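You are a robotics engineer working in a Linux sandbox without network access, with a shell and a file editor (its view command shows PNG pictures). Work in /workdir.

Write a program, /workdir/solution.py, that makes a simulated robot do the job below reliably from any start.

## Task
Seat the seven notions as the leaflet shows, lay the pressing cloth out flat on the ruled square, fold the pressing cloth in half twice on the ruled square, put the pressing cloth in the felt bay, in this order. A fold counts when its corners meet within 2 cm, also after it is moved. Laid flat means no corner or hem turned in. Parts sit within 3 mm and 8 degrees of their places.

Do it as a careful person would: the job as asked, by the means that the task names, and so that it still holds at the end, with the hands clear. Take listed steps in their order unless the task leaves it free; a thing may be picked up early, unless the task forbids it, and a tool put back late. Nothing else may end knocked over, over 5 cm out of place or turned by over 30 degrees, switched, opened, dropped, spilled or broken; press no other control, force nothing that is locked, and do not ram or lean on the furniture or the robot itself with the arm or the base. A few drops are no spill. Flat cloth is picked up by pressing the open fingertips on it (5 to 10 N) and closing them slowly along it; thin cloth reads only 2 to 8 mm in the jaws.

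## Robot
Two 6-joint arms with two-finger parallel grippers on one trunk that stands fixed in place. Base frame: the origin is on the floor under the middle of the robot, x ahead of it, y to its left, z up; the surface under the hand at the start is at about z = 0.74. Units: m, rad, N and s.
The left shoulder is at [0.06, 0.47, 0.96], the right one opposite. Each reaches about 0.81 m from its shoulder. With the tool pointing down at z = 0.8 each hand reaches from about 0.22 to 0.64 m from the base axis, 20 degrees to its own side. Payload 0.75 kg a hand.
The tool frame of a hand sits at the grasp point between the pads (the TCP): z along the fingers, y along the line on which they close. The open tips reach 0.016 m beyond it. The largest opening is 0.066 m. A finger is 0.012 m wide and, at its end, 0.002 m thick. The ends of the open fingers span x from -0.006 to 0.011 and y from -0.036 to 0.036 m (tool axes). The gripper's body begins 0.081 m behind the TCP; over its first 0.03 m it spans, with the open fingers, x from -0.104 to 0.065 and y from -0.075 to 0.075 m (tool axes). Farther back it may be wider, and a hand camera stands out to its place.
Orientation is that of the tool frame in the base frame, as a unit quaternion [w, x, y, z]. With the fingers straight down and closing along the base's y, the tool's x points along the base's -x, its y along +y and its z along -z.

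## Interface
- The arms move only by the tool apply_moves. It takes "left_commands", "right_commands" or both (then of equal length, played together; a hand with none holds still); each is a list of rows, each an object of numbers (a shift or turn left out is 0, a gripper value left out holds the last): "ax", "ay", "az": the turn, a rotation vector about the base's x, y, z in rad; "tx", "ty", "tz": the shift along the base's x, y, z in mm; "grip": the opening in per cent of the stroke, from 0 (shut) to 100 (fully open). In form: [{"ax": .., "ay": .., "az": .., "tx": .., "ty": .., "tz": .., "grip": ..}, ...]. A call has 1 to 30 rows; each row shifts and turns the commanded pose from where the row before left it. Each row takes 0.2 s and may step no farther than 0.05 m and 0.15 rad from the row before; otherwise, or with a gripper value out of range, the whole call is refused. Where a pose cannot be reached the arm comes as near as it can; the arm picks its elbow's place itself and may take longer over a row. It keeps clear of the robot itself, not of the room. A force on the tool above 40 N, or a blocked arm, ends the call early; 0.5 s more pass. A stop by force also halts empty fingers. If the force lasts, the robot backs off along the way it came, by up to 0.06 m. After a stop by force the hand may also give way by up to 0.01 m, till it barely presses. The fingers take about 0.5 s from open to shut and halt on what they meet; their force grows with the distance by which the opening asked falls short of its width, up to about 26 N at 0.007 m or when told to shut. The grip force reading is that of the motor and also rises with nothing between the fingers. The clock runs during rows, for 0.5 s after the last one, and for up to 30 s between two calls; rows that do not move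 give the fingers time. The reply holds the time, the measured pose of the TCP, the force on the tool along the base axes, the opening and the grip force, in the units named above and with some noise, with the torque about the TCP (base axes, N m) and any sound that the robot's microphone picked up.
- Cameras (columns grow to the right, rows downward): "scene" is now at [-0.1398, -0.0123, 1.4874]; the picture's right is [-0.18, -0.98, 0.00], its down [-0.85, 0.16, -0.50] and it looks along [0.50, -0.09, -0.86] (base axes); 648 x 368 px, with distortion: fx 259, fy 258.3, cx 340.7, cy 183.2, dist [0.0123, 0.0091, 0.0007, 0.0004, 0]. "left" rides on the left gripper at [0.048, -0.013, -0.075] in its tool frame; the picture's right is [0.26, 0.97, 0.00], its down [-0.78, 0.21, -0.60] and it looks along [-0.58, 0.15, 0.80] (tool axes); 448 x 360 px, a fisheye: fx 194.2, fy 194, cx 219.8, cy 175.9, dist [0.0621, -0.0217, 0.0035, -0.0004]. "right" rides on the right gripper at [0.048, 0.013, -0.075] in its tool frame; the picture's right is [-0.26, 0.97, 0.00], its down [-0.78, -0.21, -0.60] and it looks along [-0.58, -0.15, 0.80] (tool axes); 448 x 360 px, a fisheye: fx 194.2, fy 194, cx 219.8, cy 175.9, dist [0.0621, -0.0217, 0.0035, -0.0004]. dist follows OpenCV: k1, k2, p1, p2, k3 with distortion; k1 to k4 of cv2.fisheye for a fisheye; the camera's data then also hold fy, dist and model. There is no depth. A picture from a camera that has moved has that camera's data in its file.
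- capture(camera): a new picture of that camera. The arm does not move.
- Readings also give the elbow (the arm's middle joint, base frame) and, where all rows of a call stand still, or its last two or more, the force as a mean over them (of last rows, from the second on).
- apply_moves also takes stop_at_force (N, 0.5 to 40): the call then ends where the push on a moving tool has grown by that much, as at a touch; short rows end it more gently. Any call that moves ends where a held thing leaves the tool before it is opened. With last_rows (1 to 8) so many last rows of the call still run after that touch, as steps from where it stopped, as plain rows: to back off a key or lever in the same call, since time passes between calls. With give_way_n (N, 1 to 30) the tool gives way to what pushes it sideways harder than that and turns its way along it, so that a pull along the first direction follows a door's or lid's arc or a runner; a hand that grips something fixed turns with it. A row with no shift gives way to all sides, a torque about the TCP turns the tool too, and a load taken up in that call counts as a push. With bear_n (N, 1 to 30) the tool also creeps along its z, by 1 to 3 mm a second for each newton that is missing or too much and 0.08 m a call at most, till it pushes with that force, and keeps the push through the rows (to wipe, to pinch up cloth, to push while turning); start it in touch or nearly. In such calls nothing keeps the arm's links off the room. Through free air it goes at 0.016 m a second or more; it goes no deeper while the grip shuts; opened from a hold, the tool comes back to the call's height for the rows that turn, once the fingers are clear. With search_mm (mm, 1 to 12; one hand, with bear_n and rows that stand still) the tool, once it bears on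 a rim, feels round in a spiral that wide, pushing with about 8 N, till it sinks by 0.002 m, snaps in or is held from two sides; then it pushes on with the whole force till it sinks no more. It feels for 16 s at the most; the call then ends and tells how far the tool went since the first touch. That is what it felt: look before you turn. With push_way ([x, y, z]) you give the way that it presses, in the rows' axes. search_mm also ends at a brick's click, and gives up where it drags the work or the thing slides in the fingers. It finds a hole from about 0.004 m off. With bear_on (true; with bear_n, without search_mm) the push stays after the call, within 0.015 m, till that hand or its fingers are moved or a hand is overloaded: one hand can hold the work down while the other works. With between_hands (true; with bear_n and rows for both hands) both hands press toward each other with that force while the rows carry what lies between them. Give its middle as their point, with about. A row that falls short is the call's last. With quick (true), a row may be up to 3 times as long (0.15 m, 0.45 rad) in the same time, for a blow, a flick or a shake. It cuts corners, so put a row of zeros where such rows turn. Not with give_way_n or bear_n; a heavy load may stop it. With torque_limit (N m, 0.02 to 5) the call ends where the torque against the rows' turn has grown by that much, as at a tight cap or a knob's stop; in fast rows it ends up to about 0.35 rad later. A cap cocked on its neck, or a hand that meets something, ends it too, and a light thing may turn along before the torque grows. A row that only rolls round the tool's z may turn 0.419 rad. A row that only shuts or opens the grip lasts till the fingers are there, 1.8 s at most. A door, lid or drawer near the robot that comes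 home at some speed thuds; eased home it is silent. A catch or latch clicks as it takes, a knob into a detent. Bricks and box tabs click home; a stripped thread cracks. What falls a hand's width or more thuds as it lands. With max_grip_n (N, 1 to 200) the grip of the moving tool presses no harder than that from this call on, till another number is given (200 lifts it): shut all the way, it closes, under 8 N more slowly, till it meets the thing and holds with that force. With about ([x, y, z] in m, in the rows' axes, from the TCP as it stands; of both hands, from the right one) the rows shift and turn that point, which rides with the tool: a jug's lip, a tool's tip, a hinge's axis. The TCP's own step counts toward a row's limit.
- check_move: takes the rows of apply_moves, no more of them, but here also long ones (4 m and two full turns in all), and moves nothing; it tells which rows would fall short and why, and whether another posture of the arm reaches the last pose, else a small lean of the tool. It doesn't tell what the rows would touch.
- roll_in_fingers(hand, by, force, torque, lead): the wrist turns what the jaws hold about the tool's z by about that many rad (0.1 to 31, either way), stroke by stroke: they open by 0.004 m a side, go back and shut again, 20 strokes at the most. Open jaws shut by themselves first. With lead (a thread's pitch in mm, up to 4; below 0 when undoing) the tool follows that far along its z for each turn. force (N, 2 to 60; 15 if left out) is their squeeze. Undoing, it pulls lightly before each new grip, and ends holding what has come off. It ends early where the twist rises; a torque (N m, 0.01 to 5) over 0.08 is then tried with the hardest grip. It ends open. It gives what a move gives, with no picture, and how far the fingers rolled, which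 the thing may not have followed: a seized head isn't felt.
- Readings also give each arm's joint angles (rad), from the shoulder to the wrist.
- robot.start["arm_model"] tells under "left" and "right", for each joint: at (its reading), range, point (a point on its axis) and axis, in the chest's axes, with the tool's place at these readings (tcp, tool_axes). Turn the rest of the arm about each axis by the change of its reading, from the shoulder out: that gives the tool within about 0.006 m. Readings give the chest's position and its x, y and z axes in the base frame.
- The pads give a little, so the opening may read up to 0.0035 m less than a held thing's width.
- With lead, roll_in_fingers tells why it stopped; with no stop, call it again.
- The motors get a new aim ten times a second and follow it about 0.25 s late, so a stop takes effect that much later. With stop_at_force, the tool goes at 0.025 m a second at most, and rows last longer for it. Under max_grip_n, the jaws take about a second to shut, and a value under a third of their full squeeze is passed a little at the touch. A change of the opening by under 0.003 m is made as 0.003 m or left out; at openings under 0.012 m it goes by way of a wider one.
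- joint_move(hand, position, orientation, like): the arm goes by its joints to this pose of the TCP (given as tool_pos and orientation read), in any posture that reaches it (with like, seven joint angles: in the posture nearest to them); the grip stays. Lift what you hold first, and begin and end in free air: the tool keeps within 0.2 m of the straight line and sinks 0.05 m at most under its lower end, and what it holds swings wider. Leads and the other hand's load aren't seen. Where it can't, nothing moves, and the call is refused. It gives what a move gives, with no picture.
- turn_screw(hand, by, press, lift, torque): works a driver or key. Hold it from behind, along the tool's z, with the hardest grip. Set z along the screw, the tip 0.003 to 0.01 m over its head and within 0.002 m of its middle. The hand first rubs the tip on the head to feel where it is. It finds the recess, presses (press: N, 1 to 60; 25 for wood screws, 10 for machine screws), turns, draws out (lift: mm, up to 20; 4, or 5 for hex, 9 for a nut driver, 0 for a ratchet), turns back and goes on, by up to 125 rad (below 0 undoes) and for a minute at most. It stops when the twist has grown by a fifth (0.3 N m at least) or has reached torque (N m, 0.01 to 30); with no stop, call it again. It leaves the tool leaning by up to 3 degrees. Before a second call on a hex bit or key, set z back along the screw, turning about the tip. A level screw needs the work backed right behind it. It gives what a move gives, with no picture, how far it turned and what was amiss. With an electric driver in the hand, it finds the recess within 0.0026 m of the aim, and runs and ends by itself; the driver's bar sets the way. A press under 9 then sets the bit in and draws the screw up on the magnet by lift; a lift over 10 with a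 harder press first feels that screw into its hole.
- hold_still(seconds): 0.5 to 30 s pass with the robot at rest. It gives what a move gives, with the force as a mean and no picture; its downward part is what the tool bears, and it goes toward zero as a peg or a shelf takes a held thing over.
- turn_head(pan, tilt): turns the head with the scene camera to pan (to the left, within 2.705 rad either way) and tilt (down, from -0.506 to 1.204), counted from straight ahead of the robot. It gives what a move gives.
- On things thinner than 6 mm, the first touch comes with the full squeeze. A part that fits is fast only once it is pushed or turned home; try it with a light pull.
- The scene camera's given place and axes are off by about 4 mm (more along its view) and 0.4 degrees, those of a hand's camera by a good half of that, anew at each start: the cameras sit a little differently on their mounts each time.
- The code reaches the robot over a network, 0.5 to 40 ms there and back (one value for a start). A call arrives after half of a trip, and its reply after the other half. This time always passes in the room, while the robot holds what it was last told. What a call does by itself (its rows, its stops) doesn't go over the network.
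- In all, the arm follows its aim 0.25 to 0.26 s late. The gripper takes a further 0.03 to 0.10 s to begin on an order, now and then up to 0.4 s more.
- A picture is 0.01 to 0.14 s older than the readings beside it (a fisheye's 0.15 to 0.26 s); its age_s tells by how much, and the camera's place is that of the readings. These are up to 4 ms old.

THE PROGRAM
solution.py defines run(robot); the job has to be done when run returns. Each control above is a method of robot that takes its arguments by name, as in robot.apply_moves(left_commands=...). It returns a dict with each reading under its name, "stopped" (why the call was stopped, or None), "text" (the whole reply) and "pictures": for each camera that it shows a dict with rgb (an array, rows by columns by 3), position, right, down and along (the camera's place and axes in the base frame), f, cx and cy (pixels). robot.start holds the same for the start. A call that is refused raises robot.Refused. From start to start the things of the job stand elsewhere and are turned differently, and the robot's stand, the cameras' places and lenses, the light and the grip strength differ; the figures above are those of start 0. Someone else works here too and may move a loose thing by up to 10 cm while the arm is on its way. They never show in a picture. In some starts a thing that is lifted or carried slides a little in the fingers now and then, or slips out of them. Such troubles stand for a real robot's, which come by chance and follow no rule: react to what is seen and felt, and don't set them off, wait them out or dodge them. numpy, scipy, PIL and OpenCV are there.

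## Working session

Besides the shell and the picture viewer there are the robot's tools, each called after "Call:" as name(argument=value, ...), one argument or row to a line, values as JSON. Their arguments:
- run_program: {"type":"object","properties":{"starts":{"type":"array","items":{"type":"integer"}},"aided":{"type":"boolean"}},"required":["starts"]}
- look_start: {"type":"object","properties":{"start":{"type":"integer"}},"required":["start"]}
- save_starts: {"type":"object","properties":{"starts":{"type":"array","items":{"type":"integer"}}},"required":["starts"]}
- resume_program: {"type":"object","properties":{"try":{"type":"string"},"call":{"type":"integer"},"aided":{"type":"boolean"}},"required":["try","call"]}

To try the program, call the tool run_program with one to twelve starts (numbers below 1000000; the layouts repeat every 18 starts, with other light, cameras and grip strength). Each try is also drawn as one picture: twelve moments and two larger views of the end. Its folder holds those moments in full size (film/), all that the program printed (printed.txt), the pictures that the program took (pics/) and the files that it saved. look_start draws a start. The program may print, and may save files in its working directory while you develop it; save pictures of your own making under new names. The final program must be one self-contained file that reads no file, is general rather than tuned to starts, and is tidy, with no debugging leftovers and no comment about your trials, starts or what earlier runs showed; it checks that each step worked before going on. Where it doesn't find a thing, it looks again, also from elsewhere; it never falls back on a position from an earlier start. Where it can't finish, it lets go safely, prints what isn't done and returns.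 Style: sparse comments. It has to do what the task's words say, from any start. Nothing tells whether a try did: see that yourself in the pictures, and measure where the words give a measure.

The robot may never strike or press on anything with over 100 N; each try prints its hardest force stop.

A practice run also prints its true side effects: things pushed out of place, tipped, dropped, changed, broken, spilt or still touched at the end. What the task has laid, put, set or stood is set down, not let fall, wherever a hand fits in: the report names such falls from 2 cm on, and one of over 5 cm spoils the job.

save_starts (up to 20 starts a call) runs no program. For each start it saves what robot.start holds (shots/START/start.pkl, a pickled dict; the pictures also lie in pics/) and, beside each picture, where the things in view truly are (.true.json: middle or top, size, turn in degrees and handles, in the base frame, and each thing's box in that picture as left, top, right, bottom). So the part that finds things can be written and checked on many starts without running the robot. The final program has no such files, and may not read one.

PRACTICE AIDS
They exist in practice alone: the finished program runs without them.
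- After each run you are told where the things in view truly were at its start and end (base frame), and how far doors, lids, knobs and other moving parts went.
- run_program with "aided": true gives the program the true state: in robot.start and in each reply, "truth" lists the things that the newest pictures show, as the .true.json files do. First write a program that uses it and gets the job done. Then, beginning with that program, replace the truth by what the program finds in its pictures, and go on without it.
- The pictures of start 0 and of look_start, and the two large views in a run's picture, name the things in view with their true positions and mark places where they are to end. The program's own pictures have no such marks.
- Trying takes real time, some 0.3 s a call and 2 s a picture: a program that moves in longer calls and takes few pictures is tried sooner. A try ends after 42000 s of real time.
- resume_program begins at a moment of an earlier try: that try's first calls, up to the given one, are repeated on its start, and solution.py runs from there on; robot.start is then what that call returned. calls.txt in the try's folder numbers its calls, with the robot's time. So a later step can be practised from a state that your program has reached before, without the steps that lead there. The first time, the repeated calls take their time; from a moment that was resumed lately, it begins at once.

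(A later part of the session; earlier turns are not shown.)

```bash
cd /workdir && cat src/g_cloth.py src/h_fold.py
```

```text
INSET = 0.022
HALF_HOLD = 0.125


def surroundings(rig):
    leaflet = rig.mat * Pose([MAT[0] / 2, 0, 0], turn([0, 0.35, 0]))
    return [PLATFORM, Solid(leaflet, [0, -0.24, 0], [0.05, 0.26, 0.29])] + rig.fixtures


def touching(p, yaw, lean):
    """The pose in which both fingertips touch the level of p, on either side of it."""
    R = tool_axes(yaw, lean * heading(yaw)[:2])
    return Pose(p - R @ [0.001, 0, TIP] + UP * 0.005 * abs(np.sin(lean)), R)


def pinch_pose(arm, p, ridge, width, solids, stray=0.45):
    """The easiest pose that pinches up a ridge through p, with its cost; None if there is none."""
    ridge = arm.outward(p) + wrap(ridge - arm.outward(p), np.pi)
    options = sorted(((lean ** 2 + 3 * off ** 2 + 0.1 * (ridge + off - arm.outward(p)) ** 2, ridge + off, lean)
                      for off in np.linspace(-stray, stray, 7) for lean in np.radians(np.arange(-19, 39, 3.8))))
    for cost, yaw, lean in options:
        pose = touching(p, yaw, lean)
        if arm.reaches(pose) and clearance(pose, width, solids) > 0.005:
            pose.cost = cost
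            return pose
    return None


def corner_pose(arm, corner, solids):
    return pinch_pose(arm, at_height(corner.p + INSET * corner.inward, TABLE), bearing(corner.inward), 0.05, solids)


def holds_cloth(arm):
    return 0.0007 < arm.width < 0.012


def press(rig, poses, widths, load=6.5):
    above = {arm: pose.shifted(UP * 0.008) for arm, pose in poses.items()}
    rig.move({arm: [pose.shifted(UP * 0.03), pose] for arm, pose in above.items()}, 0.02, widths)
    rig.settle(above, 0.0015, 4)
    return rig.play({arm: [pose.shifted(UP * z) for z in (0.005, 0.002, 0, 0, 0)] for arm, pose in poses.items()},
                    loads=np.array([0, 0, 0, 0.5, 1]) * load)


def gather(rig, poses, width, load=6.5, pace=0.006):
    """Shuts the fingers along the cloth under pressure, which a stopped call takes off."""
    press(rig, poses, dict.fromkeys(poses, width), load)
    for _ in range(6):
        if rig.grip(dict.fromkeys(poses, 0.0), int(max(arm.width for arm in poses) / pace) + 1):
            return
        rig.play({arm: [arm.pose.shifted(UP * (pose.p[2] - arm.pose.p[2]))] * 2 for arm, pose in poses.items()}, loads=load)


def pinch(rig, poses, width, by=0.02):
    gather(rig, poses, width)
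    rig.move({arm: arm.pose.shifted(UP * by) for arm in poses}, 0.008)
    return all(holds_cloth(arm) for arm in poses)


def survey(rig):
    rig.park(*rig.arms)
    rig.pause()
    return ClothMap(rig.scene(), rig.mat)


def hover(rig, poses, width=OPENING):
    """Takes the hands to where their cameras have these poses' fingertips in clear view."""
    routes = {}
    for arm, pose in poses.items():
        spot = pose.shifted(UP * 0.075)
        routes[arm] = [arm.pose.shifted(UP * np.clip(0.86 - arm.pose.p[2], 0, 0.2)), spot.shifted(UP * 0.05), spot]
    rig.move(routes, 0.035, dict.fromkeys(poses, width))


def corner_near(rig, arm, p, within=0.03):
    corners = ClothMap(look_on_mat(rig, arm), rig.mat, 0.001).corners(p, within)
    return corners[0] if corners else None


def fingertip(arm, p, yaw=None):
    """The pose in which the shut fingers end at p."""
    lean = arm.lean_to_reach(p + UP * TIP) - np.clip((0.26 - p[0]) / 0.04, 0, 1) * np.array([0.25, 0])
    R = tool_axes(arm.outward(p) if yaw is None else yaw, lean)
    return Pose(p - R @ [0.001, 0, TIP] + UP * 0.005 * np.sin(length(lean)), R)


def can_touch(arm, p):
    return length(arm.lean_to_reach(p + UP * TIP)) < 0.6 and p[0] > 0.21


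def put_finger(rig, arm, p, load=6.0):
    pose = fingertip(arm, p)
    rig.go(arm, [arm.pose.shifted(UP * np.clip(0.84 - arm.pose.p[2], 0, 0.2)), pose.shifted(UP * 0.08),
                 pose.shifted(UP * 0.03)], width=0.0, within=0.003)
    return rig.play({arm: [pose.shifted(UP * z) for z in (0.022, 0.012, 0.005, 0.001, 0, 0)]},
                    loads=np.array([0, 0, 0, 0, 0.5, 1]) * load)


def stroke(rig, arm, route, load=6.0, step=0.012):
    points = np.concatenate([np.linspace(a, b, int(length(b - a) / step) + 2)[1:] for a, b in zip(route, route[1:])])
    poses = [fingertip(arm, p) for p in itertools.takewhile(lambda p: can_touch(arm, p), points)]
    return bool(poses) and rig.play({arm: poses}, loads=load)


def lift(rig, *arms, by=0.05):
    rig.move({arm: arm.pose.shifted(UP * by) for arm in arms}, 0.02)


def slide(rig, route):
    """Draws the cloth along under a fingertip, with the arm that gets farthest and pulls rather than pushes."""
    def ease(arm):
        points = np.linspace(route[0], route[-1], 12)
        reached = len(list(itertools.takewhile(lambda p: can_touch(arm, p), points)))
        return reached - length(arm.lean_to_reach(route[-1] + UP * TIP))

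    arm = max(rig.arms, key=ease)
    if can_touch(arm, route[0]):
        rig.make_way(arm)
        if put_finger(rig, arm, route[0]):
            stroke(rig, arm, route)
        lift(rig, arm)


def shift_cloth(rig, local, shift):
    """Slides the cloth, known by points on it in the mat's frame, by its leading side."""
    across = np.abs((local - local.mean(0)) @ [shift[1], -shift[0]]) / length(shift)
    depth = local @ unit(shift)
    lane = across < max(0.03, across.min() + 0.01)
    start = local[lane & (depth > depth[lane].max() - 0.025)].mean(0) - 0.008 * unit(shift)
    end = np.clip(start + shift, [-0.17, 2 * rig.cloth_y - 0.17], [0.16, 0.2])
    gate = [[0.09, 0.15]] if start[1] > 0.22 else []
    slide(rig, [rig.mat([x, y, 0]) for x, y in [start] + gate + [end]])


def bring_onto_mat(rig, middle, within):
    for _ in range(8):
        cloth = survey(rig)
        checks = find_checks(cloth.view, rig.mat)
        if checks is not None:
            local = rig.mat.local(checks)[:, :2]
            shift = np.add(middle, [0, rig.cloth_y]) - (local.min(0) + local.max(0)) / 2
            if length(shift) < within:
                return cloth
            shift_cloth(rig, local, shift * (1 + 0.015 / length(shift)))
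    raise Failed("the cloth could not be brought onto the ruled square")


def held_at(rig, x, z, inward, half=HALF_HOLD):
    """Both hands with a hem, x ahead of the middle of the ruled square and z above it.

    inward is the angle from the x axis at which the diagonals run into the cloth from the held corners.
    """
    poses = {}
    for arm in rig.arms:
        p = rig.mat([x, rig.cloth_y + arm.side * half, z])
        lean = arm.lean_to_reach(p + UP * 0.01, REACH + 0.005)
        lean = lean if length(lean) > 0.25 else 0.25 * heading(arm.outward(p))[:2]
        yaw = arm.outward(p) + np.clip(wrap(arm.twist - arm.side * inward - arm.outward(p)), -1.6, 1.6)
        R = tool_axes(yaw, lean)
        poses[arm] = Pose(p - R @ [0, 0, TIP - 0.004], R)
    return poses


def carry_hem(rig, stations, step=0.018):
    stations = [held_at(rig, *station) for station in stations]
    return rig.move({arm: [station[arm] for station in stations] for arm in rig.arms}, step)


def choose_pair(rig, corners):
    """Two neighbouring corners for the left and right hand, and the shift that brings both within reach."""
    solids, options = surroundings(rig), []
    shifts = sorted(lattice(*[np.arange(-0.09, 0.091, 0.03)] * 2, [0]), key=length)
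    for pair in itertools.permutations(corners[:4], 2):
        a, b = pair
        if length(a.p - b.p) > CLOTH + 0.015 or a.p[1] < b.p[1] - 0.04:
            continue
        for shift in shifts:
            moved = [Corner(corner.p + shift, corner.hems) for corner in pair]
            if length(shift) and any((np.abs(rig.mat.local(c.p)[:2]) > MAT / 2 - 0.02).any() for c in moved):
                continue
            poses = [corner_pose(arm, corner, solids) for arm, corner in zip(rig.arms, moved)]
            if None not in poses:
                cost = a.misfit + b.misfit + poses[0].cost + poses[1].cost + 0.7 * (not a.next_to(b)) + 6 * length(shift)
                options.append((cost, a, b, shift))
                break
    return min(options, key=lambda option: option[0])[1:] if options else None


def take_corner(rig, arm, corner, solids):
    for _ in range(4):
        pose = corner_pose(arm, corner, solids) or arm.over(at_height(corner.p, TABLE + TIP))
        hover(rig, {arm: pose})
        seen = corner_near(rig, arm, corner.p, 0.09)
        if seen is None:
            return False
        moved, corner = length(seen.p - corner.p), seen
        pose = corner_pose(arm, corner, solids)
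        if moved > 0.035:
            continue
        if pose is None:
            return False
        if pinch(rig, {arm: pose}, 0.05):
            arm.twist = yaw_and_lean(pose.R)[0] - bearing(corner.inward)
            return True
    return False


def take_two_corners(rig, a, b):
    """Takes the corners one after the other; the first is lifted aside to make room for the other hand."""
    orders = []
    for (first, own), (second, other) in itertools.permutations(zip(rig.arms, (a, b))):
        aside = other.p + 0.235 * unit(unit(own.p - other.p) + [0, 1.2 * first.side, 0])
        if length(a.p - b.p) > 0.235 and a.p[1] - b.p[1] > 0.19:
            aside = own.p
        orders.append((length(aside - rig.mat.p), first, own, aside, second, other))
    _, first, own, aside, second, other = min(orders, key=lambda order: order[0])
    if not take_corner(rig, first, own, surroundings(rig)):
        return False
    if aside is not own.p:
        yaw = yaw_and_lean(first.pose.R)[0]
        rig.move({first: [first.over(p + UP * 0.06, yaw) for p in (own.p, aside)]}, 0.015)
    return take_corner(rig, second, other, surroundings(rig) + hand_solids(first.pose)) and holds_cloth(first)


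def lay_out(rig, way):
    inward = np.pi / 2 + way * np.pi / 4
    x = np.clip(rig.mat.local((rig.left.pose.p + rig.right.pose.p) / 2)[0], -0.1, 0.05)
    if not carry_hem(rig, [(x, 0.12, inward, 0.12), (x, 0.31, inward), (-way * 0.19, 0.30, inward)]):
        return False
    rig.pause(1.0)
    path = [(-0.19, 0.27), (-0.1, 0.225), (0.0, 0.14), (0.1, 0.03), (0.135, 0.01)]
    return carry_hem(rig, [(way * x, z, inward) for x, z in path], 0.014)


def draw_along(rig, paths):
    """Presses shut fingertips on the cloth and takes it along these paths."""
    starts = {arm: path[0] for arm, path in paths.items()}
    hover(rig, starts, 0.0)
    done = press(rig, starts, dict.fromkeys(starts, 0.0)) and rig.play(paths, loads=6.0)
    lift(rig, *paths)
    return done


def cloth_place(rig):
    """Where the spread cloth is to lie: on the ruled square, with its corners in reach."""
    return rig.mat * flat_pose(max(0.412 - rig.mat.p[0], -0.012), rig.cloth_y, 0, 0)


def square_up(rig, corners):
    """Draws the spread cloth to its place by the two corners that lead."""
    place = cloth_place(rig)
    shifts = place(CLOTH / 2 * np.array([[-1, 1, 0], [-1, -1, 0], [1, -1, 0], [1, 1, 0]])) - [c.p for c in corners]
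    shifts[:, 1:] = shifts[:, 1].mean(), 0
    paths = {}
    for arm, near, far in zip(rig.arms, (0, 1), (3, 2)):
        lead = far if shifts[near, 0] > 0 else near
        spot, shift = corners[lead].p + 0.05 * corners[lead].inward, shifts[near] * 1.1
        paths[arm] = [fingertip(arm, spot + shift * t) for t in np.linspace(0, 1, 8)]
    return draw_along(rig, paths)
P = dict(inset=0.016, width=0.066, load=10.0, pace=0.044, taut=0.002, back=(0.38, 0.2), end=0.012, run=0.28, step=0.012)


def apart(poses, width=0.0):
    a, b = poses.values()
    return min(clearance(a, width, hand_solids(b)), clearance(b, width, hand_solids(a)))


class Crease:
    """Pinches up both ends of a fold line, lets the halves hang together and lays them down trailing."""

    def __init__(self, rig, left, right, way, finish):
        self.rig, self.way = rig, way
        self.along = unit(at_height(right - left, 0))
        self.ahead = np.cross(UP, self.along)
        self.ends = {rig.left: at_height(left, TABLE) + P["inset"] * self.along,
                     rig.right: at_height(right, TABLE) - P["inset"] * self.along}
        self.finish = (finish - (left + right) / 2) @ self.ahead
        self.start = self.finish - way * P["run"]
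        self.drop = 0.159 - P["width"] / 2
        for least in np.arange(0.1, 0.7, 0.03):
            self.poses = {arm: self.astride(arm, least) for arm in rig.arms}
            if apart(self.poses, OPENING) > 0.02:
                break

    def astride(self, arm, least):
        for lean in np.arange(least, 0.62, 0.03):
            pose = touching(self.ends[arm], bearing(arm.side * self.along), lean)
            if arm.reaches(pose, REACH):
                break
        return pose

    def at(self, x, z, back=0.0):
        poses = {}
        for arm, pose in self.poses.items():
            tip = pose([0, 0, TIP]) + self.ahead * x + UP * z - arm.side * self.along * P["taut"]
            yaw, lean = yaw_and_lean(pose.R)
            for more in np.arange(0, 0.5, 0.02):
                R = tool_axes(yaw, lean + (more * heading(arm.outward(tip)) - self.way * back * self.ahead)[:2])
                poses[arm] = Pose(tip - R @ [0, 0, TIP], R)
                if arm.reaches(poses[arm]):
                    break
        return poses

    def carry(self, *stations):
        poses = [self.at(*station) for station in stations]
        return self.rig.move({arm: [station[arm] for station in poses] for arm in self.poses}, P["step"])

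    def take(self):
        gather(self.rig, self.poses, P["width"], P["load"], P["pace"])

    def hang(self):
        self.carry((0, 0.03), (0, self.drop + 0.02), (self.start, self.drop + 0.025, P["back"][0]))
        self.rig.pause(1.0)

    def lay(self):
        rig = self.rig
        path = [(0.0, self.drop + 0.007), (0.4, self.drop - 0.011), (0.55, self.drop - 0.027), (0.71, 0.6 * self.drop), (0.86, 0.33 * self.drop),
                (0.96, 0.018), (1.0, P["end"])]
        self.carry(*[(self.start + (self.finish - self.start) * t, z, np.interp(t, [0.5, 1], P["back"])) for t, z in path])
        rig.let_go(rig.arms, 0.03, 5)
        rig.move({arm: [arm.pose.shifted(UP * z + self.way * self.ahead * 0.012) for z in (0.04, 0.1)] for arm in rig.arms}, 0.015)


def turn_strip(rig, corners, goal):
    """Turns the once folded cloth a quarter turn under two fingertips, so that its fold lies on the left."""
    centre = np.mean([corner.p for corner in corners], 0)
    angle = wrap(bearing(rig.mat.R[:, 0]) - bearing(corners[0].p + corners[3].p - corners[1].p - corners[2].p))
    paths = {}
    for arm, corner, middle in zip(rig.arms, corners, (0.6, 0.2)):
        spot = corner.p + np.array([0.04, 0.035]) @ corner.hems[::-arm.side]
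        paths[arm] = [fingertip(arm, centre + (goal - centre) * min(1, 1.6 * t) + turn(UP * angle * t) @ (spot - centre) * (1 + 0.02 * min(1, 4 * t)),
                                arm.outward(spot) + angle * (t - middle)) for t in np.linspace(0, 1, 28)]
    return draw_along(rig, paths)
```

```bash
cd /workdir && cat common.py e55.py e45.py p.sh x.sh v2.sh v3.sh v4.sh build.py; cat src/d_cloth_sight.py
```

```text
import sys
_scene=Rig.scene; _lom=look_on_mat
def _tag(): 
    f=sys._getframe(2)
    return f.f_code.co_name+'<'+f.f_back.f_code.co_name
def _s(rig):
    v=_scene(rig); keep('scene '+_tag(),v); return v
Rig.scene=_s
def look_on_mat(rig,arm):
    v=_lom(rig,arm); keep(arm.name[0].upper()+' '+_tag(),v,sure=v.sure); return v
def DEV(tag,cams=''):
    keep(tag,_scene(RIG)); t=SPY.truth.get('pressing cloth')
    for a in RIG.arms:
        if a.name[0] in cams: keep(a.name[0].upper()+' '+tag,RIG.look(a))
    if t: print(SPY.n,tag,(1e3*(np.array(t['own_corners'])-SPY.truth['ruled square']['top'])).round().astype(int).tolist(),t['lies_open'],t['top_z'],[a.width for a in RIG.arms])
def resume(robot):
    rig=Rig(robot); restore(rig,STATE); _scene(rig)
    return rig,rig.left,rig.right
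def begin(robot):
    rig=Rig(robot); L,R=rig.arms
    rig.park(L,R); calibrate_scene(rig); calibrate_arm(rig,R); rig.park(R); calibrate_arm(rig,L); mark(rig,'calibrated')
    return rig,L,R
def run(robot): devrun(robot,body)
_pinch=pinch; PICS=False
def pinch(rig,poses,*a,**k):
    r=_pinch(rig,poses,*a,**k)
    for arm,pose in poses.items():
        y,l=yaw_and_lean(pose.R)
        print(SPY.n,'pinch',arm.name,(1e3*rig.mat.local(pose([0,0,TIP]))).round(),'yaw',round(np.degrees(y)),'lean',round(np.degrees(length(l))),'drift',(1e3*(arm.pose.p-pose.p)).round(),'w',arm.width,r)
        if PICS: keep(arm.name[0].upper()+' pinched',rig.look(arm))
    return r
def tip_pose(arm,p,yaw=None,margin=0.0):
    lean=arm.lean_to_reach(p+UP*TIP,REACH-margin)
    R=tool_axes(arm.outward(p) if yaw is None else yaw,lean)
    return Pose(p-R@[0.001,0,TIP]+UP*0.005*np.sin(length(lean)),R)
def put(rig,arm,pose,load,width=0.0):
    rig.move({arm:[arm.pose.shifted(UP*np.clip(0.82-arm.pose.p[2],0,1)),pose.shifted(UP*0.06),pose.shifted(UP*0.025)]},0.03,{arm:width})
    rig.settle({arm:pose.shifted(UP*0.025)},0.002,3)
    rig.play({arm:[pose.shifted(UP*z) for z in (0.018,0.01,0.004,0.001,0,0)]},loads=np.array([0,0,0,0,0.5,1])*load)
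def closeup(rig,arm,p,tag):
    pose=arm.over(at_height(p,0.82)-0.02*heading(arm.outward(p)))
    rig.go(arm,[arm.pose.shifted(UP*np.clip(0.82-arm.pose.p[2],0,1)),pose],width=OPENING,within=0.01); v=look_on_mat(rig,arm); LOG[-1]['tag']=tag; LOG[-1]['spot']=p
    t=SPY.truth['pressing cloth']; C=(1e3*(np.array(t['own_corners'])-SPY.truth['ruled square']['top'])).round().astype(int)
    print(SPY.n,tag,C[np.argmin(length(C-1e3*rig.mat.local(p)))].tolist(),t['lies_open'])
def wipe(rig,arm,a,b,load,width=0.0,yaw=None):
    put(rig,arm,tip_pose(arm,a,yaw),load,width)
    n=int(length(b-a)/0.006)
    ok=rig.play({arm:[tip_pose(arm,p,yaw) for p in np.linspace(a,b,n)]},loads=load)
    rig.move({arm:arm.pose.shifted(UP*0.05)},0.02)
def flick(rig,arm,a,out,yaw,load=4):
    put(rig,arm,tip_pose(arm,a,yaw),load,0.014)
    w=np.linspace(0.014,0.066,12)
    rig.play({arm:[tip_pose(arm,a+out*(x-0.014)/2,yaw) for x in w]},{arm:w},loads=load)
    rig.move({arm:arm.pose.shifted(UP*0.05)},0.02)
def own(rig,i=None):
    C=np.array(SPY.truth['pressing cloth']['own_corners'])-SPY.truth['ruled square']['top']+rig.mat.p
    return C if i is None else C[i]
def sides(rig):
    C=own(rig); return (1e3*length((C-np.roll(C,-1,0))[:,:2])).round().tolist()
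WATCH=set()
def watch(name,cams=''):
    f=globals()[name]
    def g(*a,**k):
        r=f(*a,**k); DEV('mid '+name,cams)
        print('      tips',[(1e3*RIG.mat.local(tip_of(x))).round().astype(int).tolist() for x in RIG.arms]); return r
    globals()[name]=g
_tip=ClothMap.tip
def loud_tips():
    def t(s,c,w):
        r=_tip(s,c,w)
        if s.view.fisheye: print('   tip',None if r is None else (1e3*s.mat.local(r)[:2]).round().tolist(),s.view.sure)
        return r
    ClothMap.tip=t
def gaps(rig):
    C=own(rig); print('gaps',{f'{i}{j}':(round(1e3*length((C[i]-C[j])[:2])),round(1e3*length(C[i]-C[j]))) for i,j in itertools.combinations(range(4),2) if length(C[i]-C[j])<0.12})
def mm(p): return (1e3*RIG.mat.local(p)).round().astype(int).tolist()
def loud_loads():
    f=Rig.play
    def g(s,paths,grips=None,loads=0.0,**k):
        r=f(s,paths,grips,loads,**k)
        if np.any(loads):
            print('   load',[(a.name[0],mm(P[0]([0,0,TIP])),mm(P[-1]([0,0,TIP])),(1e3*(tip_of(a)-P[-1]([0,0,TIP]))).round(1).tolist(),a.force.tolist()) for a,P in paths.items()])
        return r
    Rig.play=g
def watchm(cls,name,cams=''):
    f=getattr(cls,name)
    def g(*a,**k):
        r=f(*a,**k); DEV('mid '+name,cams)
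        print('      tips',[mm(tip_of(x)) for x in RIG.arms],r); return r
    setattr(cls,name,g)
_sq=ClothMap.square_corner
def loud_square():
    def t(s,*a):
        r=_sq(s,*a)
        if s.view.fisheye: print('   square',mm(a[0].p)[:2],None if r is None else (mm(r.p)[:2],mm(r.tip)[:2]),s.view.sure)
        return r
    ClothMap.square_corner=t
def loud_crease(rig,c,tag):
    print('  ',tag,[mm(p)[:2] for p in c.ends.values()],[(int(np.degrees(yaw_and_lean(p.R)[0])),int(np.degrees(length(yaw_and_lean(p.R)[1])))) for p in c.poses.values()])
    hover(rig,c.poses); [look_on_mat(rig,a) for a in rig.arms]
    c.take(); DEV('shut'); c.hang(); DEV('hanging'); keep('held',rig.look(rig.right)); c.lay(); rig.park(*rig.arms); DEV('laid'); gaps(rig); mark(rig,tag)
def brief(tag):
    v=_scene(RIG); keep(tag,v); C=(1e3*(np.array(SPY.truth['pressing cloth']['own_corners'])-SPY.truth['ruled square']['top'])).round().astype(int)
    print(SPY.n,tag,C.tolist(),'top z',round(1e3*(SPY.truth['pressing cloth']['top_z']-TABLE)),[round(1e3*a.width,1) for a in RIG.arms])
def side_look(rig,p,tag='held side'):
    R=rig.right; Rr=tool_axes(np.pi/2,[0,0.55]); pose=Pose(at_height(p,TABLE+0.02)-[0,0.03,0]-Rr@[0,0,TIP],Rr)
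    rig.go(R,[R.pose.shifted(UP*np.clip(0.84-R.pose.p[2],0,1)),pose.shifted(UP*0.06),pose],width=OPENING,within=0.01); keep(tag,rig.look(R))
K=dict(linset=0.03,W=0.066,lift=0.075,lean=0.3,zin=0.025,zc=0.075,bite=0.02,off=0.008,dx=0.0,depth=0.031,fin=-0.085); K.update(Q)
def body(robot):
    rig,L,R=resume(robot); m=rig.mat
    c=survey(rig).sheet(); brief("strip"); C=own(rig); C=C[np.argsort(C[:,0])]; A,B=C[2:].mean(0),C[:2].mean(0)
    b=at_height((A+B)/2,TABLE); n=np.cross(UP,unit(at_height(A-B,0))); a=b+n*(((c[0].p+c[3].p)/2-b)@n)
    P['inset']=0; P.update(K.get('P',{})); d=unit(A-B)*K['dx']
    c=Crease(rig,a-n*K['linset']+d,b-n*0.1+d,-1,m([K['fin'],0,0])); al,ah=c.along,c.ahead
    print([mm(p) for p in c.ends.values()],[int(np.degrees(length(yaw_and_lean(p.R)[1]))) for p in c.poses.values()])
    def flat(tip,lean,w=0.0):
        Rr=tool_axes(bearing(ah),-lean*al[:2]); up=Rr[:,1]*np.sign(Rr[2,1])
        return Pose(tip+up*w/2-Rr@[0,0,TIP],Rr)
    hem=c.ends[L]+al*(0.148-K['linset'])
    l={L:c.poses[L]}; hover(rig,l); look_on_mat(rig,L)
    rig.go(R,[flat(hem+al*0.06+UP*0.12,1.0,0.066),flat(hem+al*0.05+UP*0.04,1.3,0.066)],width=OPENING); print(look_on_mat(rig,R).sure)
    gather(rig,l,K['W'],10,0.008); brief('left')
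    tip=l[L]([0,0,TIP]); lean0=length(yaw_and_lean(l[L].R)[1])
    def up(t):
        Rr=tool_axes(bearing(al),(lean0+K['lean']*t)*al[:2]); return Pose(tip+UP*K['lift']*t-Rr@[0,0,TIP],Rr)
    rig.move({L:[up(t) for t in (0.3,0.6,1)]},0.008); brief('up'); keep('held',rig.look(R))
    sh=((own(rig).mean(0)+d-hem)@ah); print('shift',round(1e3*sh))
    p=hem+ah*(sh+K['off'])-al*K['bite']
    rig.go(R,[flat(p+al*0.045+UP*K['zin'],1.3,0.066),flat(p+UP*K['zin'],1.3,0.066)],0.01,within=0.002); keep('held',rig.look(R))
    ws=np.linspace(0.066,0,9)[1:]; zs=np.interp(ws,[0,0.066],[K['zc'],K['zin']])
    rig.play({R:[flat(p+UP*z,1.3,w) for z,w in zip(zs,ws)]},{R:ws}); rig.grip({R:0.0}); brief('clamped'); keep('held',rig.look(R))
    def at(x,z,back,phi):
        q=p+ah*(x-sh-K['depth']*np.sin(phi))+UP*(z+K['depth']*np.cos(phi))+al*0.002
        lean=min(1.3,np.interp(q[2]-TABLE,[0.012,0.03,0.05,0.06],[0.93,1.06,1.22,1.3]))
        return {L:c.at(x,z,back)[L],R:flat(q,lean)}
    def carry(*S):
        S=[at(*s) for s in S]; rig.move({a:[s[a] for s in S] for a in rig.arms},P['step'])
    carry((0,c.drop+0.02,0,0),(c.start,c.drop+0.025,P['back'][0],0)); rig.pause(1.0); brief('hanging'); keep('held',rig.look(R))
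    path=[(0.0,c.drop+0.007,0),(0.4,c.drop-0.011,0),(0.55,c.drop-0.027,0.15),(0.71,0.6*c.drop,0.45),(0.86,0.33*c.drop,0.9),(0.96,0.018,1.3),(1.0,0.012,1.45)]
    carry(*[(c.start+(c.finish-c.start)*t,z,np.interp(t,[0.5,1],P['back']),phi) for t,z,phi in path]); brief('down'); keep('held',rig.look(R))
    rig.let_go([R],0.012,2); rig.move({R:[R.pose.shifted(al*0.035),R.pose.shifted(al*0.05+UP*0.06)]},0.008); brief('out')
    rig.let_go([L],0.03,5); rig.move({L:[L.pose.shifted(UP*z-ah*0.012) for z in (0.04,0.1)]},0.015)
    rig.park(*rig.arms); brief('laid'); gaps(rig); mark(rig,'fold 2')
    side_look(rig,own(rig).mean(0)-[0.08,0.01,0])
P0=dict(P); P.update(width=0.042,load=8,pace=0.006); P.update(Q)
def body(robot):
    rig,L,R=resume(robot); m=rig.mat
    if FIRST:
        DEV('start'); C=own(rig); C=C[np.argsort([(bearing(p-C.mean(0))-np.pi/2)%(2*np.pi) for p in C])]
        loud_crease(rig,Crease(rig,(C[0]+C[3])/2,(C[1]+C[2])/2,-1,m([-0.125,0,0])),'fold 1')
        turn_strip(rig,survey(rig).sheet(),m([0.012,0.08,0])); rig.park(L,R); mark(rig,'turned')
    P.update(P0); P.update(Q2); c=survey(rig).sheet(); DEV("strip"); C=own(rig); C=C[np.argsort(C[:,0])]; A,B=C[2:].mean(0),C[:2].mean(0)
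    b=at_height((A+B)/2,TABLE); n=np.cross(UP,unit(at_height(A-B,0))); a=b+n*(((c[0].p+c[3].p)/2-b)@n)
    loud_crease(rig,Crease(rig,a,b,WAY,m([-0.125 if WAY<0 else 0.12,0,0])),'fold 2')
    closeup(rig,R,own(rig).mean(0)-[0.0,-0.03,0],'held folded')
#!/bin/bash
# p.sh eN.py RUN 'params'
cd /workdir; (echo "$3"; cat $1) > ep.py; ./x.sh ep.py $2
#!/bin/bash
cd /workdir; cat common.py $1 > e.py; python3 build.py e.py $2
#!/bin/bash
# v2.sh RUN scene-slice hand-tags
cd /workdir; python3 zs.py $1 ${2:-:} 5; cp view/a.png view/b.png; python3 hw.py $1 ${3:-held}; python3 - <<'P'
import cv2, numpy as np
a,b=cv2.imread('/workdir/view/a.png'),cv2.imread('/workdir/view/b.png')
b=cv2.resize(b,None,fx=0.63,fy=0.63,interpolation=cv2.INTER_AREA); w=max(a.shape[1],b.shape[1])
cv2.imwrite('/workdir/view/a.png',np.vstack([cv2.copyMakeBorder(x,0,0,0,w-x.shape[1],0) for x in (b,a)]))
P
#!/bin/bash
# v2.sh RUN scene-slice hand-tags
cd /workdir; python3 zs.py $1 ${2:-:} 5; cp view/a.png view/b.png; python3 hf.py $1 ${3:-held}; python3 - <<'P'
import cv2, numpy as np
a,b=cv2.imread('/workdir/view/a.png'),cv2.imread('/workdir/view/b.png')
b=cv2.resize(b,None,fx=0.63,fy=0.63,interpolation=cv2.INTER_AREA); w=max(a.shape[1],b.shape[1])
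cv2.imwrite('/workdir/view/a.png',np.vstack([cv2.copyMakeBorder(x,0,0,0,w-x.shape[1],0) for x in (b,a)]))
P
#!/bin/bash
# v2.sh RUN scene-slice hand-tags
cd /workdir; python3 zs.py $1 ${2:-:} 5; cp view/a.png view/b.png; python3 hz.py $1 ${3:-held}; python3 - <<'P'
import cv2, numpy as np
a,b=cv2.imread('/workdir/view/a.png'),cv2.imread('/workdir/view/b.png')
b=cv2.resize(b,None,fx=0.63,fy=0.63,interpolation=cv2.INTER_AREA); w=max(a.shape[1],b.shape[1])
cv2.imwrite('/workdir/view/a.png',np.vstack([cv2.copyMakeBorder(x,0,0,0,w-x.shape[1],0) for x in (b,a)]))
P
import sys, glob, pickle
src="\n\n".join(open(f).read() for f in sorted(glob.glob('/workdir/src/*.py')))
if len(sys.argv)>1:
    src+="\n\n"+open('/workdir/devhook.py').read()+"\n\n"
    if len(sys.argv)>2:
        S=pickle.load(open(glob.glob(f'/workdir/runs/{sys.argv[2]}*/log.pkl')[0],'rb'))[1]
        src+="STATE="+repr(S[max(S)])+"\n"
    src+=open(sys.argv[1]).read()
open('/workdir/solution.py','w').write(src)
compile(src,'solution','exec')
CLOTH = 0.3
CHECK = CLOTH / 8
BAND = 0.0165


def tints(rgb):
    """How green and how blue each pixel is, whatever its brightness."""
    r, g, b = np.moveaxis(rgb, -1, 0)
    level = (r + g + b) / 3 + 10
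    return (g - (r + b) / 2) / level, (b - r) / level


def soft_step(x, width):
    return 0.5 + 0.5 * np.tanh(x / width)


def stripes(u, width):
    """1 on the gingham's blue bands; u runs from a hem that begins with a white one."""
    return soft_step(BAND / 2 - np.abs(wrap(u + BAND / 2, CHECK)), width)


def find_checks(view, mat):
    """Where the cloth's blue checks lie, on the ruled square or off it."""
    plan = Plan(mat.p[0] + np.array([-0.25, 0.3]), mat.p[1] + np.array([-0.5, 0.7]), 0.003, TABLE + 0.008)
    rgb = plan.draw(view, blur(view.rgb, 0.6))
    blue, level = tints(rgb)[1].astype(np.float32), rgb.mean(-1)
    blue = np.where(level > 0.4 * np.median(level), np.maximum(blue, 0), 0).astype(np.float32)
    checks = (cv2.morphologyEx(blue, cv2.MORPH_TOPHAT, disc(6)) > 0.17) & (blue > 0.22)
    checks &= cv2.dilate(level, disc(5)) > 1.1 * np.median(level)
    count, parts = cv2.connectedComponents(cv2.dilate(checks.astype(np.uint8), disc(6)))
    spots = cv2.connectedComponents(checks.astype(np.uint8))[1]
    votes = [0] + [len(np.unique(spots[checks & (parts == i)])) for i in range(1, count)]
    return plan.points[checks & (parts == np.argmax(votes))] if max(votes) >= 6 else None


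class Corner:
    """Where two hems meet; blue tells for each whether it begins with a blue band."""

    def __init__(self, p, hems, blue=(0, 0), misfit=0.0):
        self.p, self.hems, self.blue, self.misfit = p, hems, blue, misfit
        self.inward = unit(unit(hems).sum(0))
        self.tip = p

    @property
    def short(self):
        return (self.tip - self.p) @ self.inward

    def moved_to(self, tip):
        return self if tip is None else Corner(tip - 0.002 * self.inward, self.hems)

    def next_to(self, other):
        return (sum(self.blue) + sum(other.blue)) % 2 == 1


class ClothMap:
    """The cloth on the ruled square, seen from above."""

    def __init__(self, view, mat, cell=0.0015):
        self.view, self.mat = view, mat
        self.plan = plan = Plan(mat.p[0] + np.array([-0.24, 0.24]), mat.p[1] + np.array([-0.25, 0.25]), cell, TABLE + 0.001)
        rgb = plan.draw(view, blur(view.rgb, 0.5))
        green, blue = tints(rgb)
        level = rgb.mean(-1)
        self.on_mat = (np.abs(mat.local(plan.points)[..., :2]) < MAT / 2 - 0.003).all(-1)
        bare = self.on_mat & (green > 0.11) & (level > 50)
        bright, tint = (np.median(level[bare]), np.median(green[bare])) if bare.sum() > 100 else (150, 0.16)
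        self.seen = cv2.erode((level > 0.42 * bright).astype(np.uint8), disc(2)) > 0
        unruled = cv2.morphologyEx(np.where(self.seen, green, 0).astype(np.float32), cv2.MORPH_CLOSE, disc(2))
        self.cover = np.clip((0.75 - unruled / tint) / 0.55, 0, 1)
        self.blue = np.clip(blue * self.cover, -0.1, 1).astype(np.float32)
        checks = (self.blue > 0.25) & self.seen & (self.cover > 0.5)
        beyond = cv2.dilate(checks.astype(np.uint8), disc(int(0.02 / cell))) > 0
        mask = np.where(self.on_mat, self.cover > 0.5, beyond) & self.seen
        count, parts = cv2.connectedComponents(cv2.morphologyEx(mask.astype(np.uint8), cv2.MORPH_OPEN, disc(2)))
        votes = np.bincount(parts[checks & self.on_mat], minlength=count) * (np.arange(count) > 0)
        self.mask = ndimage.binary_fill_holes((votes > 0.15 * votes.max())[parts])
        self.area = self.mask.sum() * cell ** 2
        self.layers = np.dstack([self.cover, self.blue, self.seen, self.seen & self.on_mat]).astype(np.float32)
        rim = self.mask & ~ndimage.binary_erosion(self.mask)
        self.rim = plan.points[rim & ndimage.binary_erosion(self.seen & self.on_mat, iterations=2)]
        self.enclosed = len(self.rim) / max(rim.sum(), 1)

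    def sheet(self):
        """The four corners of spread or folded cloth: near left, near right, far right, far left."""
        if self.area < 0.012:
            return None
        box = cv2.boxPoints(cv2.minAreaRect((1e3 * self.plan.points[self.mask][:, :2]).astype(np.float32))) / 1e3
        box = np.c_[box, np.full(4, self.plan.z)]
        box = box[np.argsort([(bearing(self.mat.R.T @ (p - box.mean(0))) - np.pi / 2) % (2 * np.pi) for p in box])]
        guesses = [Corner(p, unit([box[(i + 1) % 4] - p, box[i - 1] - p]), misfit=np.inf) for i, p in enumerate(box)]
        return [self.square_corner(guess) or guess for guess in guesses]

    def square_corner(self, guess, start=0.035):
        """Where the hems near a guessed corner would meet, and the tip that the cloth has there."""
        p, hems = guess.p, unit(guess.hems)
        for band in (0.04, 0.02, 0.012):
            along = np.linalg.solve(hems[:, :2].T, (self.rim - p)[:, :2].T)
            lines = []
            for u, v in (along, along[::-1]):
                near = (u > start) & (u < start + 0.08) & (np.abs(v) < band) & (v < u - 0.01)
                if near.sum() < 8 or np.ptp(u[near]) < 0.02:
                    return None
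                slope = np.cov(u[near], v[near])[0, 1] / (np.var(u[near]) + 0.007 ** 2)
                lines.append((slope, v[near].mean() - slope * u[near].mean()))
            (a, b), (c, d) = lines
            p = p + np.linalg.solve([[1, -c], [-a, 1]], [d, b]) @ hems
            hems = unit(np.array([[1, a], [c, 1]]) @ hems)
        corner = Corner(p, hems)
        corner.tip = self.tip(corner, 0.07)
        return None if corner.tip is None else corner

    def tip(self, corner, within):
        """The outline's outermost point near a corner."""
        near = self.rim[length(self.rim - corner.p) < within]
        depth = near @ corner.inward
        return near[depth < depth.min() + 0.002].mean(0) if len(near) > 5 else None

    def corners(self, near=None, within=np.inf):
        found = []
        reach = int(0.02 / self.plan.cell)
        for outline in cv2.findContours(self.mask.astype(np.uint8), cv2.RETR_EXTERNAL, cv2.CHAIN_APPROX_NONE)[0]:
            points = self.plan.point(outline[:, 0])
            a, b = unit(np.roll(points, reach, 0) - points), unit(np.roll(points, -reach, 0) - points)
            sharp = ndimage.gaussian_filter1d((a * b).sum(1), 2, mode="wrap")
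            inside = sample(self.mask.astype(np.float32), self.plan.index(points + 0.008 * unit(a + b))) > 0.5
            for i in np.flatnonzero((sharp == ndimage.maximum_filter1d(sharp, reach, mode="wrap")) & (sharp > -0.55) & inside):
                if near is None or length(points[i] - near) < within:
                    found.append(self.match(points[i], unit(a[i] + b[i])))
        return sorted((c for c in found if c.misfit < 1.5), key=lambda c: c.misfit)

    def match(self, p, inward):
        """Fits the gingham's corner patterns to the outline's point p and keeps the best."""
        u, v = np.meshgrid(*[np.arange(-0.009, 0.056, 0.003)] * 2)
        weight = np.exp(-(np.maximum(u, 0) ** 2 + np.maximum(v, 0) ** 2) / (2 * 0.035 ** 2))
        soft = np.clip(1.0 * length(p - self.view.pose.p) / self.view.focal[0], 0.002, 0.004)
        wedge = soft_step(u, soft) * soft_step(v, soft)
        inner = weight * soft_step(u - 0.002, 0.001) * soft_step(v - 0.002, 0.001)
        angles = bearing(inward) + np.array([np.pi / 4, -np.pi / 4])

        def frame(x):
            return p - 0.002 * inward + np.r_[x[:2] * 0.005, 0], heading(angles + 0.15 * x[2:4]) * (1 + 0.07 * x[4:, None])

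        def misses(x, pattern):
            origin, hems = frame(x)
            cover, blue, seen, known = np.moveaxis(sample(self.layers, self.plan.index(
                origin + u[..., None] * hems[0] + v[..., None] * hems[1])), -1, 0)
            w = inner * seen + 1e-6
            blue, pattern = (z - np.average(z, weights=w) for z in (blue, pattern))
            blue, pattern = (z / np.sqrt((w * z * z).sum() + 1e-4) for z in (blue, pattern))
            outline = np.where(known > 0.5, cover - wedge, 0.25) * np.sqrt(weight / weight.sum()) * 5
            return np.r_[outline.ravel(), (1.3 * np.sqrt(w) * (blue - pattern)).ravel(), 0.1 * x]

        best = None
        for blue in itertools.product((0, 1), repeat=2):
            a, b = (stripes(z - BAND * k, soft) for z, k in zip((u, v), blue))
            x, cost = descend(lambda x: misses(x, a * b + 0.2 * (a + b)), np.zeros(6))
            if best is None or cost < best.misfit:
                best = Corner(*frame(x), blue, cost)
        return best
```

```bash
cd /workdir && cat shots/3/*.true.json 2>/dev/null | head -80; ls shots/3 shots/3/pics; ls runs | tail -20; cat runs/099*/printed.txt | head -40
```

```text
shots/3:
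pics
start.pkl

shots/3/pics:
000_left.json
000_left.png
000_left.true.json
000_right.json
000_right.png
000_right.true.json
000_scene.json
000_scene.png
000_scene.true.json
087_start19
087_start20
087_start21
087_start22
087_start23
087_start25
087_start29
087_start6
088_start3
089_start3
090_start3
091_start3
092_start3
093_start3
094_start3
095_start3
096_start3
097_start3
098_start3
099_start3
4 strip [[170, 6, 6], [167, 16, 1], [-128, 7, 1], [-127, 3, 1]] top z 14 [0.0, 0.0]
[[17, 126, 0], [23, -92, 0]] [19, 5]
True
   [call 17 stop] stopped in row 6 (left hand): the held thing left the tool; the commanded pose is now the measured one []
20 left [[165, 42, 5], [161, 48, 1], [-124, 25, 1], [-120, 25, 2]] top z 22 [2.4, 65.6]
22 up [[136, 44, 5], [135, 50, 1], [-109, 33, 1], [-97, 32, 2]] top z 89 [2.4, 65.6]
shift -4
33 clamped [[129, 27, 4], [127, 34, 1], [-92, 15, 1], [-79, 13, 2]] top z 92 [2.4, 2.0]
38 hanging [[245, -5, 54], [224, -5, 57], [169, -15, 52], [172, -14, 71]] top z 185 [2.4, 2.0]
43 down [[37, 7, 5], [30, 8, 1], [2, -18, 1], [-30, -18, 3]] top z 31 [2.4, 2.0]
48 out [[37, 11, 4], [29, 12, 1], [2, -15, 1], [-30, -15, 1]] top z 28 [2.4, 12.2]
52 laid [[37, 9, 5], [29, 12, 1], [2, -15, 1], [-30, -15, 1]] top z 25 [30.6, 12.2]
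gaps {'01': (9, 9), '02': (42, 43), '03': (71, 71), '12': (38, 38), '13': (65, 65), '23': (32, 32)}
== call 52 t 540.6 fold 2
```

```bash
cd /workdir && python3 -c "
import json
d=json.load(open('shots/3/pics/000_scene.true.json'))
for t in (d if isinstance(d,list) else d.get('things',d)):
    print(t if isinstance(d,list) else (t, d[t] if t in d else ''))
" | cut -c1-700; cat old/h_fold_classic.py; cat devhook.py
```

```text
SHORT = 0.002
DROP = 0.02
RL = 0.3
PEEL = (0.8, 0.5, -0.02)


def apart(poses, width=0.0):
    a, b = poses.values()
    return min(clearance(a, width, hand_solids(b)), clearance(b, width, hand_solids(a)))


def tips_at(points, yaws):
    """Poses with the fingertips at these points that lean just enough to reach them and to keep the hands apart."""
    for extra in np.arange(0, 0.7, 0.04):
        poses = {}
        for arm, p in points.items():
            x, y = arm.lean_to_reach(p + UP * 0.012, REACH + 0.005)
            y = -arm.side * max(-arm.side * y, extra if arm.side > 0 else extra / 2)
            R = tool_axes(yaws[arm], [x - 0.25 * np.clip((0.27 - p[0]) / 0.04, 0, 1), y])
            poses[arm] = Pose(p - R @ [0, 0, TIP], R)
        if apart(poses, 0.02) > 0.018:
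            break
    return poses


def tip_of(arm):
    return arm.pose([0, 0, TIP])


def fold_axes(arm, corner):
    """At a near corner: the way along the side hem and the way along the near hem."""
    return corner.hems[::-arm.side]


def closer_look(rig, arm, corner, within=0.04):
    return corner.moved_to(ClothMap(look_on_mat(rig, arm), rig.mat, 0.001).tip(corner, within))


class Grip:
    """How a hand takes a near corner to a far one.

    Its middle is depth from the near hem and inset from the side; its jaws are skewed against the hem;
    it ends short of the far hem.
    """

    def __init__(self, arm, near, far, depth, inset, skew, opening, short, reverse=False):
        self.arm, self.near, self.far, self.reverse = arm, near, far, reverse
        self.depth, self.inset, self.skew, self.opening, self.short = depth, inset, skew, opening, short
        self.ahead, self.across = near.hems[::-arm.side]

    def closing(self, part=0.0):
        return turn(UP * self.arm.side * self.skew * (1 - 2 * np.clip(part, 0, 1))) @ self.ahead

    def facing(self):
        return -1 if self.reverse else 1

    def yaw(self, part=0.0):
        return bearing(self.closing(part)) - self.arm.side * self.facing() * np.pi / 2

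    def place(self, part=0.0):
        start = self.near.p + self.depth * self.ahead + self.inset * self.across
        end = self.far.p + np.array([self.inset, self.short]) @ self.far.hems[::-self.arm.side]
        return start + (end - start) * part

    def pose(self, least_lean=0.0):
        for lean in np.arange(least_lean, 0.72, 0.03):
            pose = touching(self.place(), self.yaw(), self.facing() * lean)
            if self.arm.reaches(pose):
                break
        return pose

    def aim(self, rig):
        hover(rig, {self.arm: self.pose()})
        seen = ClothMap(look_on_mat(rig, self.arm), rig.mat, 0.001).square_corner(self.near, 0.012)
        if seen is not None and length(seen.p - self.near.p) < 0.02:
            self.near = Corner(seen.p, self.near.hems)


class Fold:
    """Takes the near hem in both hands and lays it on the far one."""

    def __init__(self, rig, corners, left, right):
        self.rig = rig
        self.grips = [Grip(rig.left, corners[0], corners[3], *left), Grip(rig.right, corners[1], corners[2], *right)]

    def at(self, part, height, opening=0.0):
        return tips_at({grip.arm: grip.place(part) + UP * height + grip.closing(part) * opening / 2 for grip in self.grips},
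                       {grip.arm: grip.yaw(part) for grip in self.grips})

    def carry(self, *stations):
        poses = [self.at(*station) for station in stations]
        return self.rig.move({arm: [station[arm] for station in poses] for arm in self.rig.arms}, 0.012)

    def peel(self):
        """The left hand curls the hem up against the right one's pressing finger, so that all layers stand in its jaws."""
        left, pinning = self.rig.left, self.grips[1]
        pin = tip_of(pinning.arm) + pinning.closing() * pinning.opening / 2
        span, (yaw, lean), route = tip_of(left) - pin, yaw_and_lean(left.pose.R), []
        for t in (0.3, 0.65, 1):
            rise_by, R = PEEL[1] * np.sqrt(t), tool_axes(yaw, lean + ([0, -0.6] - lean) * t)
            p = pin + length(span) * (1 + PEEL[2] * t) * (np.cos(rise_by) * heading(bearing(span) - PEEL[0] * t) + UP * np.sin(rise_by))
            route.append(Pose(p - R @ [0, 0, TIP], R))
        self.rig.move({left: route}, 0.009)

    def take(self, layered):
        rig = self.rig
        for grip in self.grips:
            arm = grip.arm
            grip.aim(rig)
            if not press(rig, {arm: grip.pose()}, {arm: grip.opening}):
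                return False
            if layered and arm is rig.right:
                self.peel()
            shut_slowly(rig, arm)
            if layered and arm is rig.left:
                R = tool_axes(grip.yaw(0.25), [0, -0.55])
                rig.move({arm: Pose(grip.place() + UP * 0.012 - R @ [0, 0, TIP], R)}, 0.009)
        if not all(holds_cloth(arm) for arm in rig.arms):
            return False
        self.carry((0.22, 0.07), (0.45, 0.115))
        rig.pause()
        cloth = ClothMap(rig.scene(), rig.mat)
        for grip in self.grips:
            grip.far = grip.far.moved_to(cloth.tip(grip.far, 0.045))
        spots = [grip.near.p + 0.02 * grip.near.inward for grip in self.grips]
        left_behind = sample(cloth.mask.astype(np.float32), cloth.plan.index(spots)).max() > 0.5
        return all(holds_cloth(arm) for arm in rig.arms) and not left_behind

    def put_back(self):
        if max(tip_of(arm)[2] for arm in self.rig.arms) > TABLE + 0.02:
            self.carry((0.1, 0.04), (0, 0.012), (-0.05, 0.01))
        self.rig.let_go(self.rig.arms, 0.03)
        lift(self.rig, *self.rig.arms)

    def lay(self):
        rig = self.rig
        self.carry((0.55, 0.115), (0.72, 0.08))
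        for grip in self.grips:
            grip.far = closer_look(rig, grip.arm, grip.far, 0.045)
        self.carry((0.88, 0.05), (1, DROP + 0.008), (1, DROP))
        rig.settle(self.at(1, DROP), 0.0015, 3)
        held = all(holds_cloth(arm) for arm in rig.arms)
        widths = np.array([0.006, 0.012, 0.018, 0.024, 0.024])
        poses = [self.at(1, DROP, width) for width in widths]
        rig.play({arm: [station[arm] for station in poses] for arm in rig.arms}, dict.fromkeys(rig.arms, widths))
        rig.let_go(rig.arms, 0.024)
        lift(rig, *rig.arms)
        return held


def fold_in_half(rig, tries, layered):
    for left, right in tries:
        corners = survey(rig).sheet()
        if corners is None:
            return False
        fold = Fold(rig, corners, left, right)
        if fold.take(layered):
            return fold.lay()
        fold.put_back()
    return False


def turn_strip(rig, corners, goal):
    """Turns the once folded cloth a quarter turn under two fingertips, so that its fold lies on the left."""
    centre = np.mean([corner.p for corner in corners], 0)
    angle = wrap(bearing(rig.mat.R[:, 0]) - bearing(corners[0].p + corners[3].p - corners[1].p - corners[2].p))
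    paths = {}
    for arm, corner, middle in zip(rig.arms, corners, (0.6, 0.2)):
        spot = corner.p + np.array([0.04, 0.035]) @ fold_axes(arm, corner)
        paths[arm] = [fingertip(arm, centre + (goal - centre) * min(1, 1.6 * t) + turn(UP * angle * t) @ (spot - centre) * (1 + 0.02 * min(1, 4 * t)),
                                arm.outward(spot) + angle * (t - middle)) for t in np.linspace(0, 1, 28)]
    return draw_along(rig, paths)
import pickle, traceback, time
np.set_printoptions(precision=4,suppress=True,linewidth=170)
LOG=[]; RIG=None
_init=Rig.__init__
def _spy_init(s,r):
    global RIG
    _init(s,r); RIG=s
Rig.__init__=_spy_init
class Spy:
    def __init__(s,r): s.r=r; s.start=r.start; s.Refused=r.Refused; s.n=0; s.truth={}; s.note(r.start); s.clock=0
    def note(s,rep):
        for t in rep.get('truth',None) or []: s.truth[t['name']]=t
    def __getattr__(s,k):
        f=getattr(s.r,k)
        def g(**kw):
            rep=f(**kw); s.n+=1; s.note(rep); s.clock=rep.get('clock',s.clock)
            if k!='check_move' and (rep['stopped'] or 'out of reach' in rep['text']):
                print('   [call',s.n,'stop]',rep['stopped'],[l[:150] for l in rep['text'].split('\n') if 'out of reach' in l])
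            if 'sound' in rep['text'] or 'heard' in rep['text']: print('   [call',s.n,']',[l[:150] for l in rep['text'].split('\n') if 'sound' in l or 'heard' in l])
            return rep
        return g
def keep(tag,view,**extra):
    v=copy.copy(view); d=dict(tag=tag,scale=0.85,mat=None if RIG is None or RIG.mat is None else (RIG.mat.p,RIG.mat.R),call=SPY.n,jpg=cv2.imencode('.png',np.clip(v.rgb*0.85,0,255).round().astype(np.uint8))[1].tobytes(),p=v.pose.p,R=v.pose.R,focal=v.focal,centre=v.centre,dist=v.dist,fisheye=v.fisheye,truth=copy.deepcopy(SPY.truth),**extra)
    if hasattr(v,'mount'): d['mount']=(v.mount.p,v.mount.R); d['opening']=v.opening
    LOG.append(d)
def state(rig):
    return dict(mat=(rig.mat.p.tolist(),rig.mat.R.tolist()),fix=(rig.scene_fix.p.tolist(),rig.scene_fix.R.tolist()),gains={k:v.tolist() for k,v in rig.gains.items()},arms=[(a.errors.tolist(),a.doubt.tolist(),a.mount_error.tolist()) for a in rig.arms])
def restore(rig,s):
    rig.mat=Pose(*s['mat']); rig.scene_fix=Pose(*s['fix']); rig.gains.update({k:np.array(v) for k,v in s.get('gains',{}).items()})
    for a,(e,d,m) in zip(rig.arms,s['arms']): a.errors=np.array(e); a.doubt=np.array(d); a.mount_error=np.array(m); a.pose=a.true(a.q)
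STATES={}
def mark(rig,tag):
    STATES[SPY.n]=state(rig); print('== call',SPY.n,'t',SPY.clock,tag)
BRIEF=[]
def devrun(robot,body):
    global SPY
    import io, contextlib
    SPY=Spy(robot); out=io.StringIO()
    with contextlib.redirect_stdout(out):
        try: body(SPY)
        except Failed as e: print(traceback.format_exc()[-1500:]); BRIEF.append('FAILED '+str(e))
        except Exception: print(traceback.format_exc()[-2500:]); BRIEF.append(traceback.format_exc()[-700:])
    pickle.dump((LOG,STATES),open('log.pkl','wb')); open('log.txt','w').write(out.getvalue())
    print('\n'.join(BRIEF) if BRIEF else out.getvalue())Traceback (most recent call last):
  File "<string>", line 5, in <module>
    print(t if isinstance(d,list) else (t, d[t] if t in d else ''))
                                                   ^^^^^^
TypeError: unhashable type: 'dict'
```

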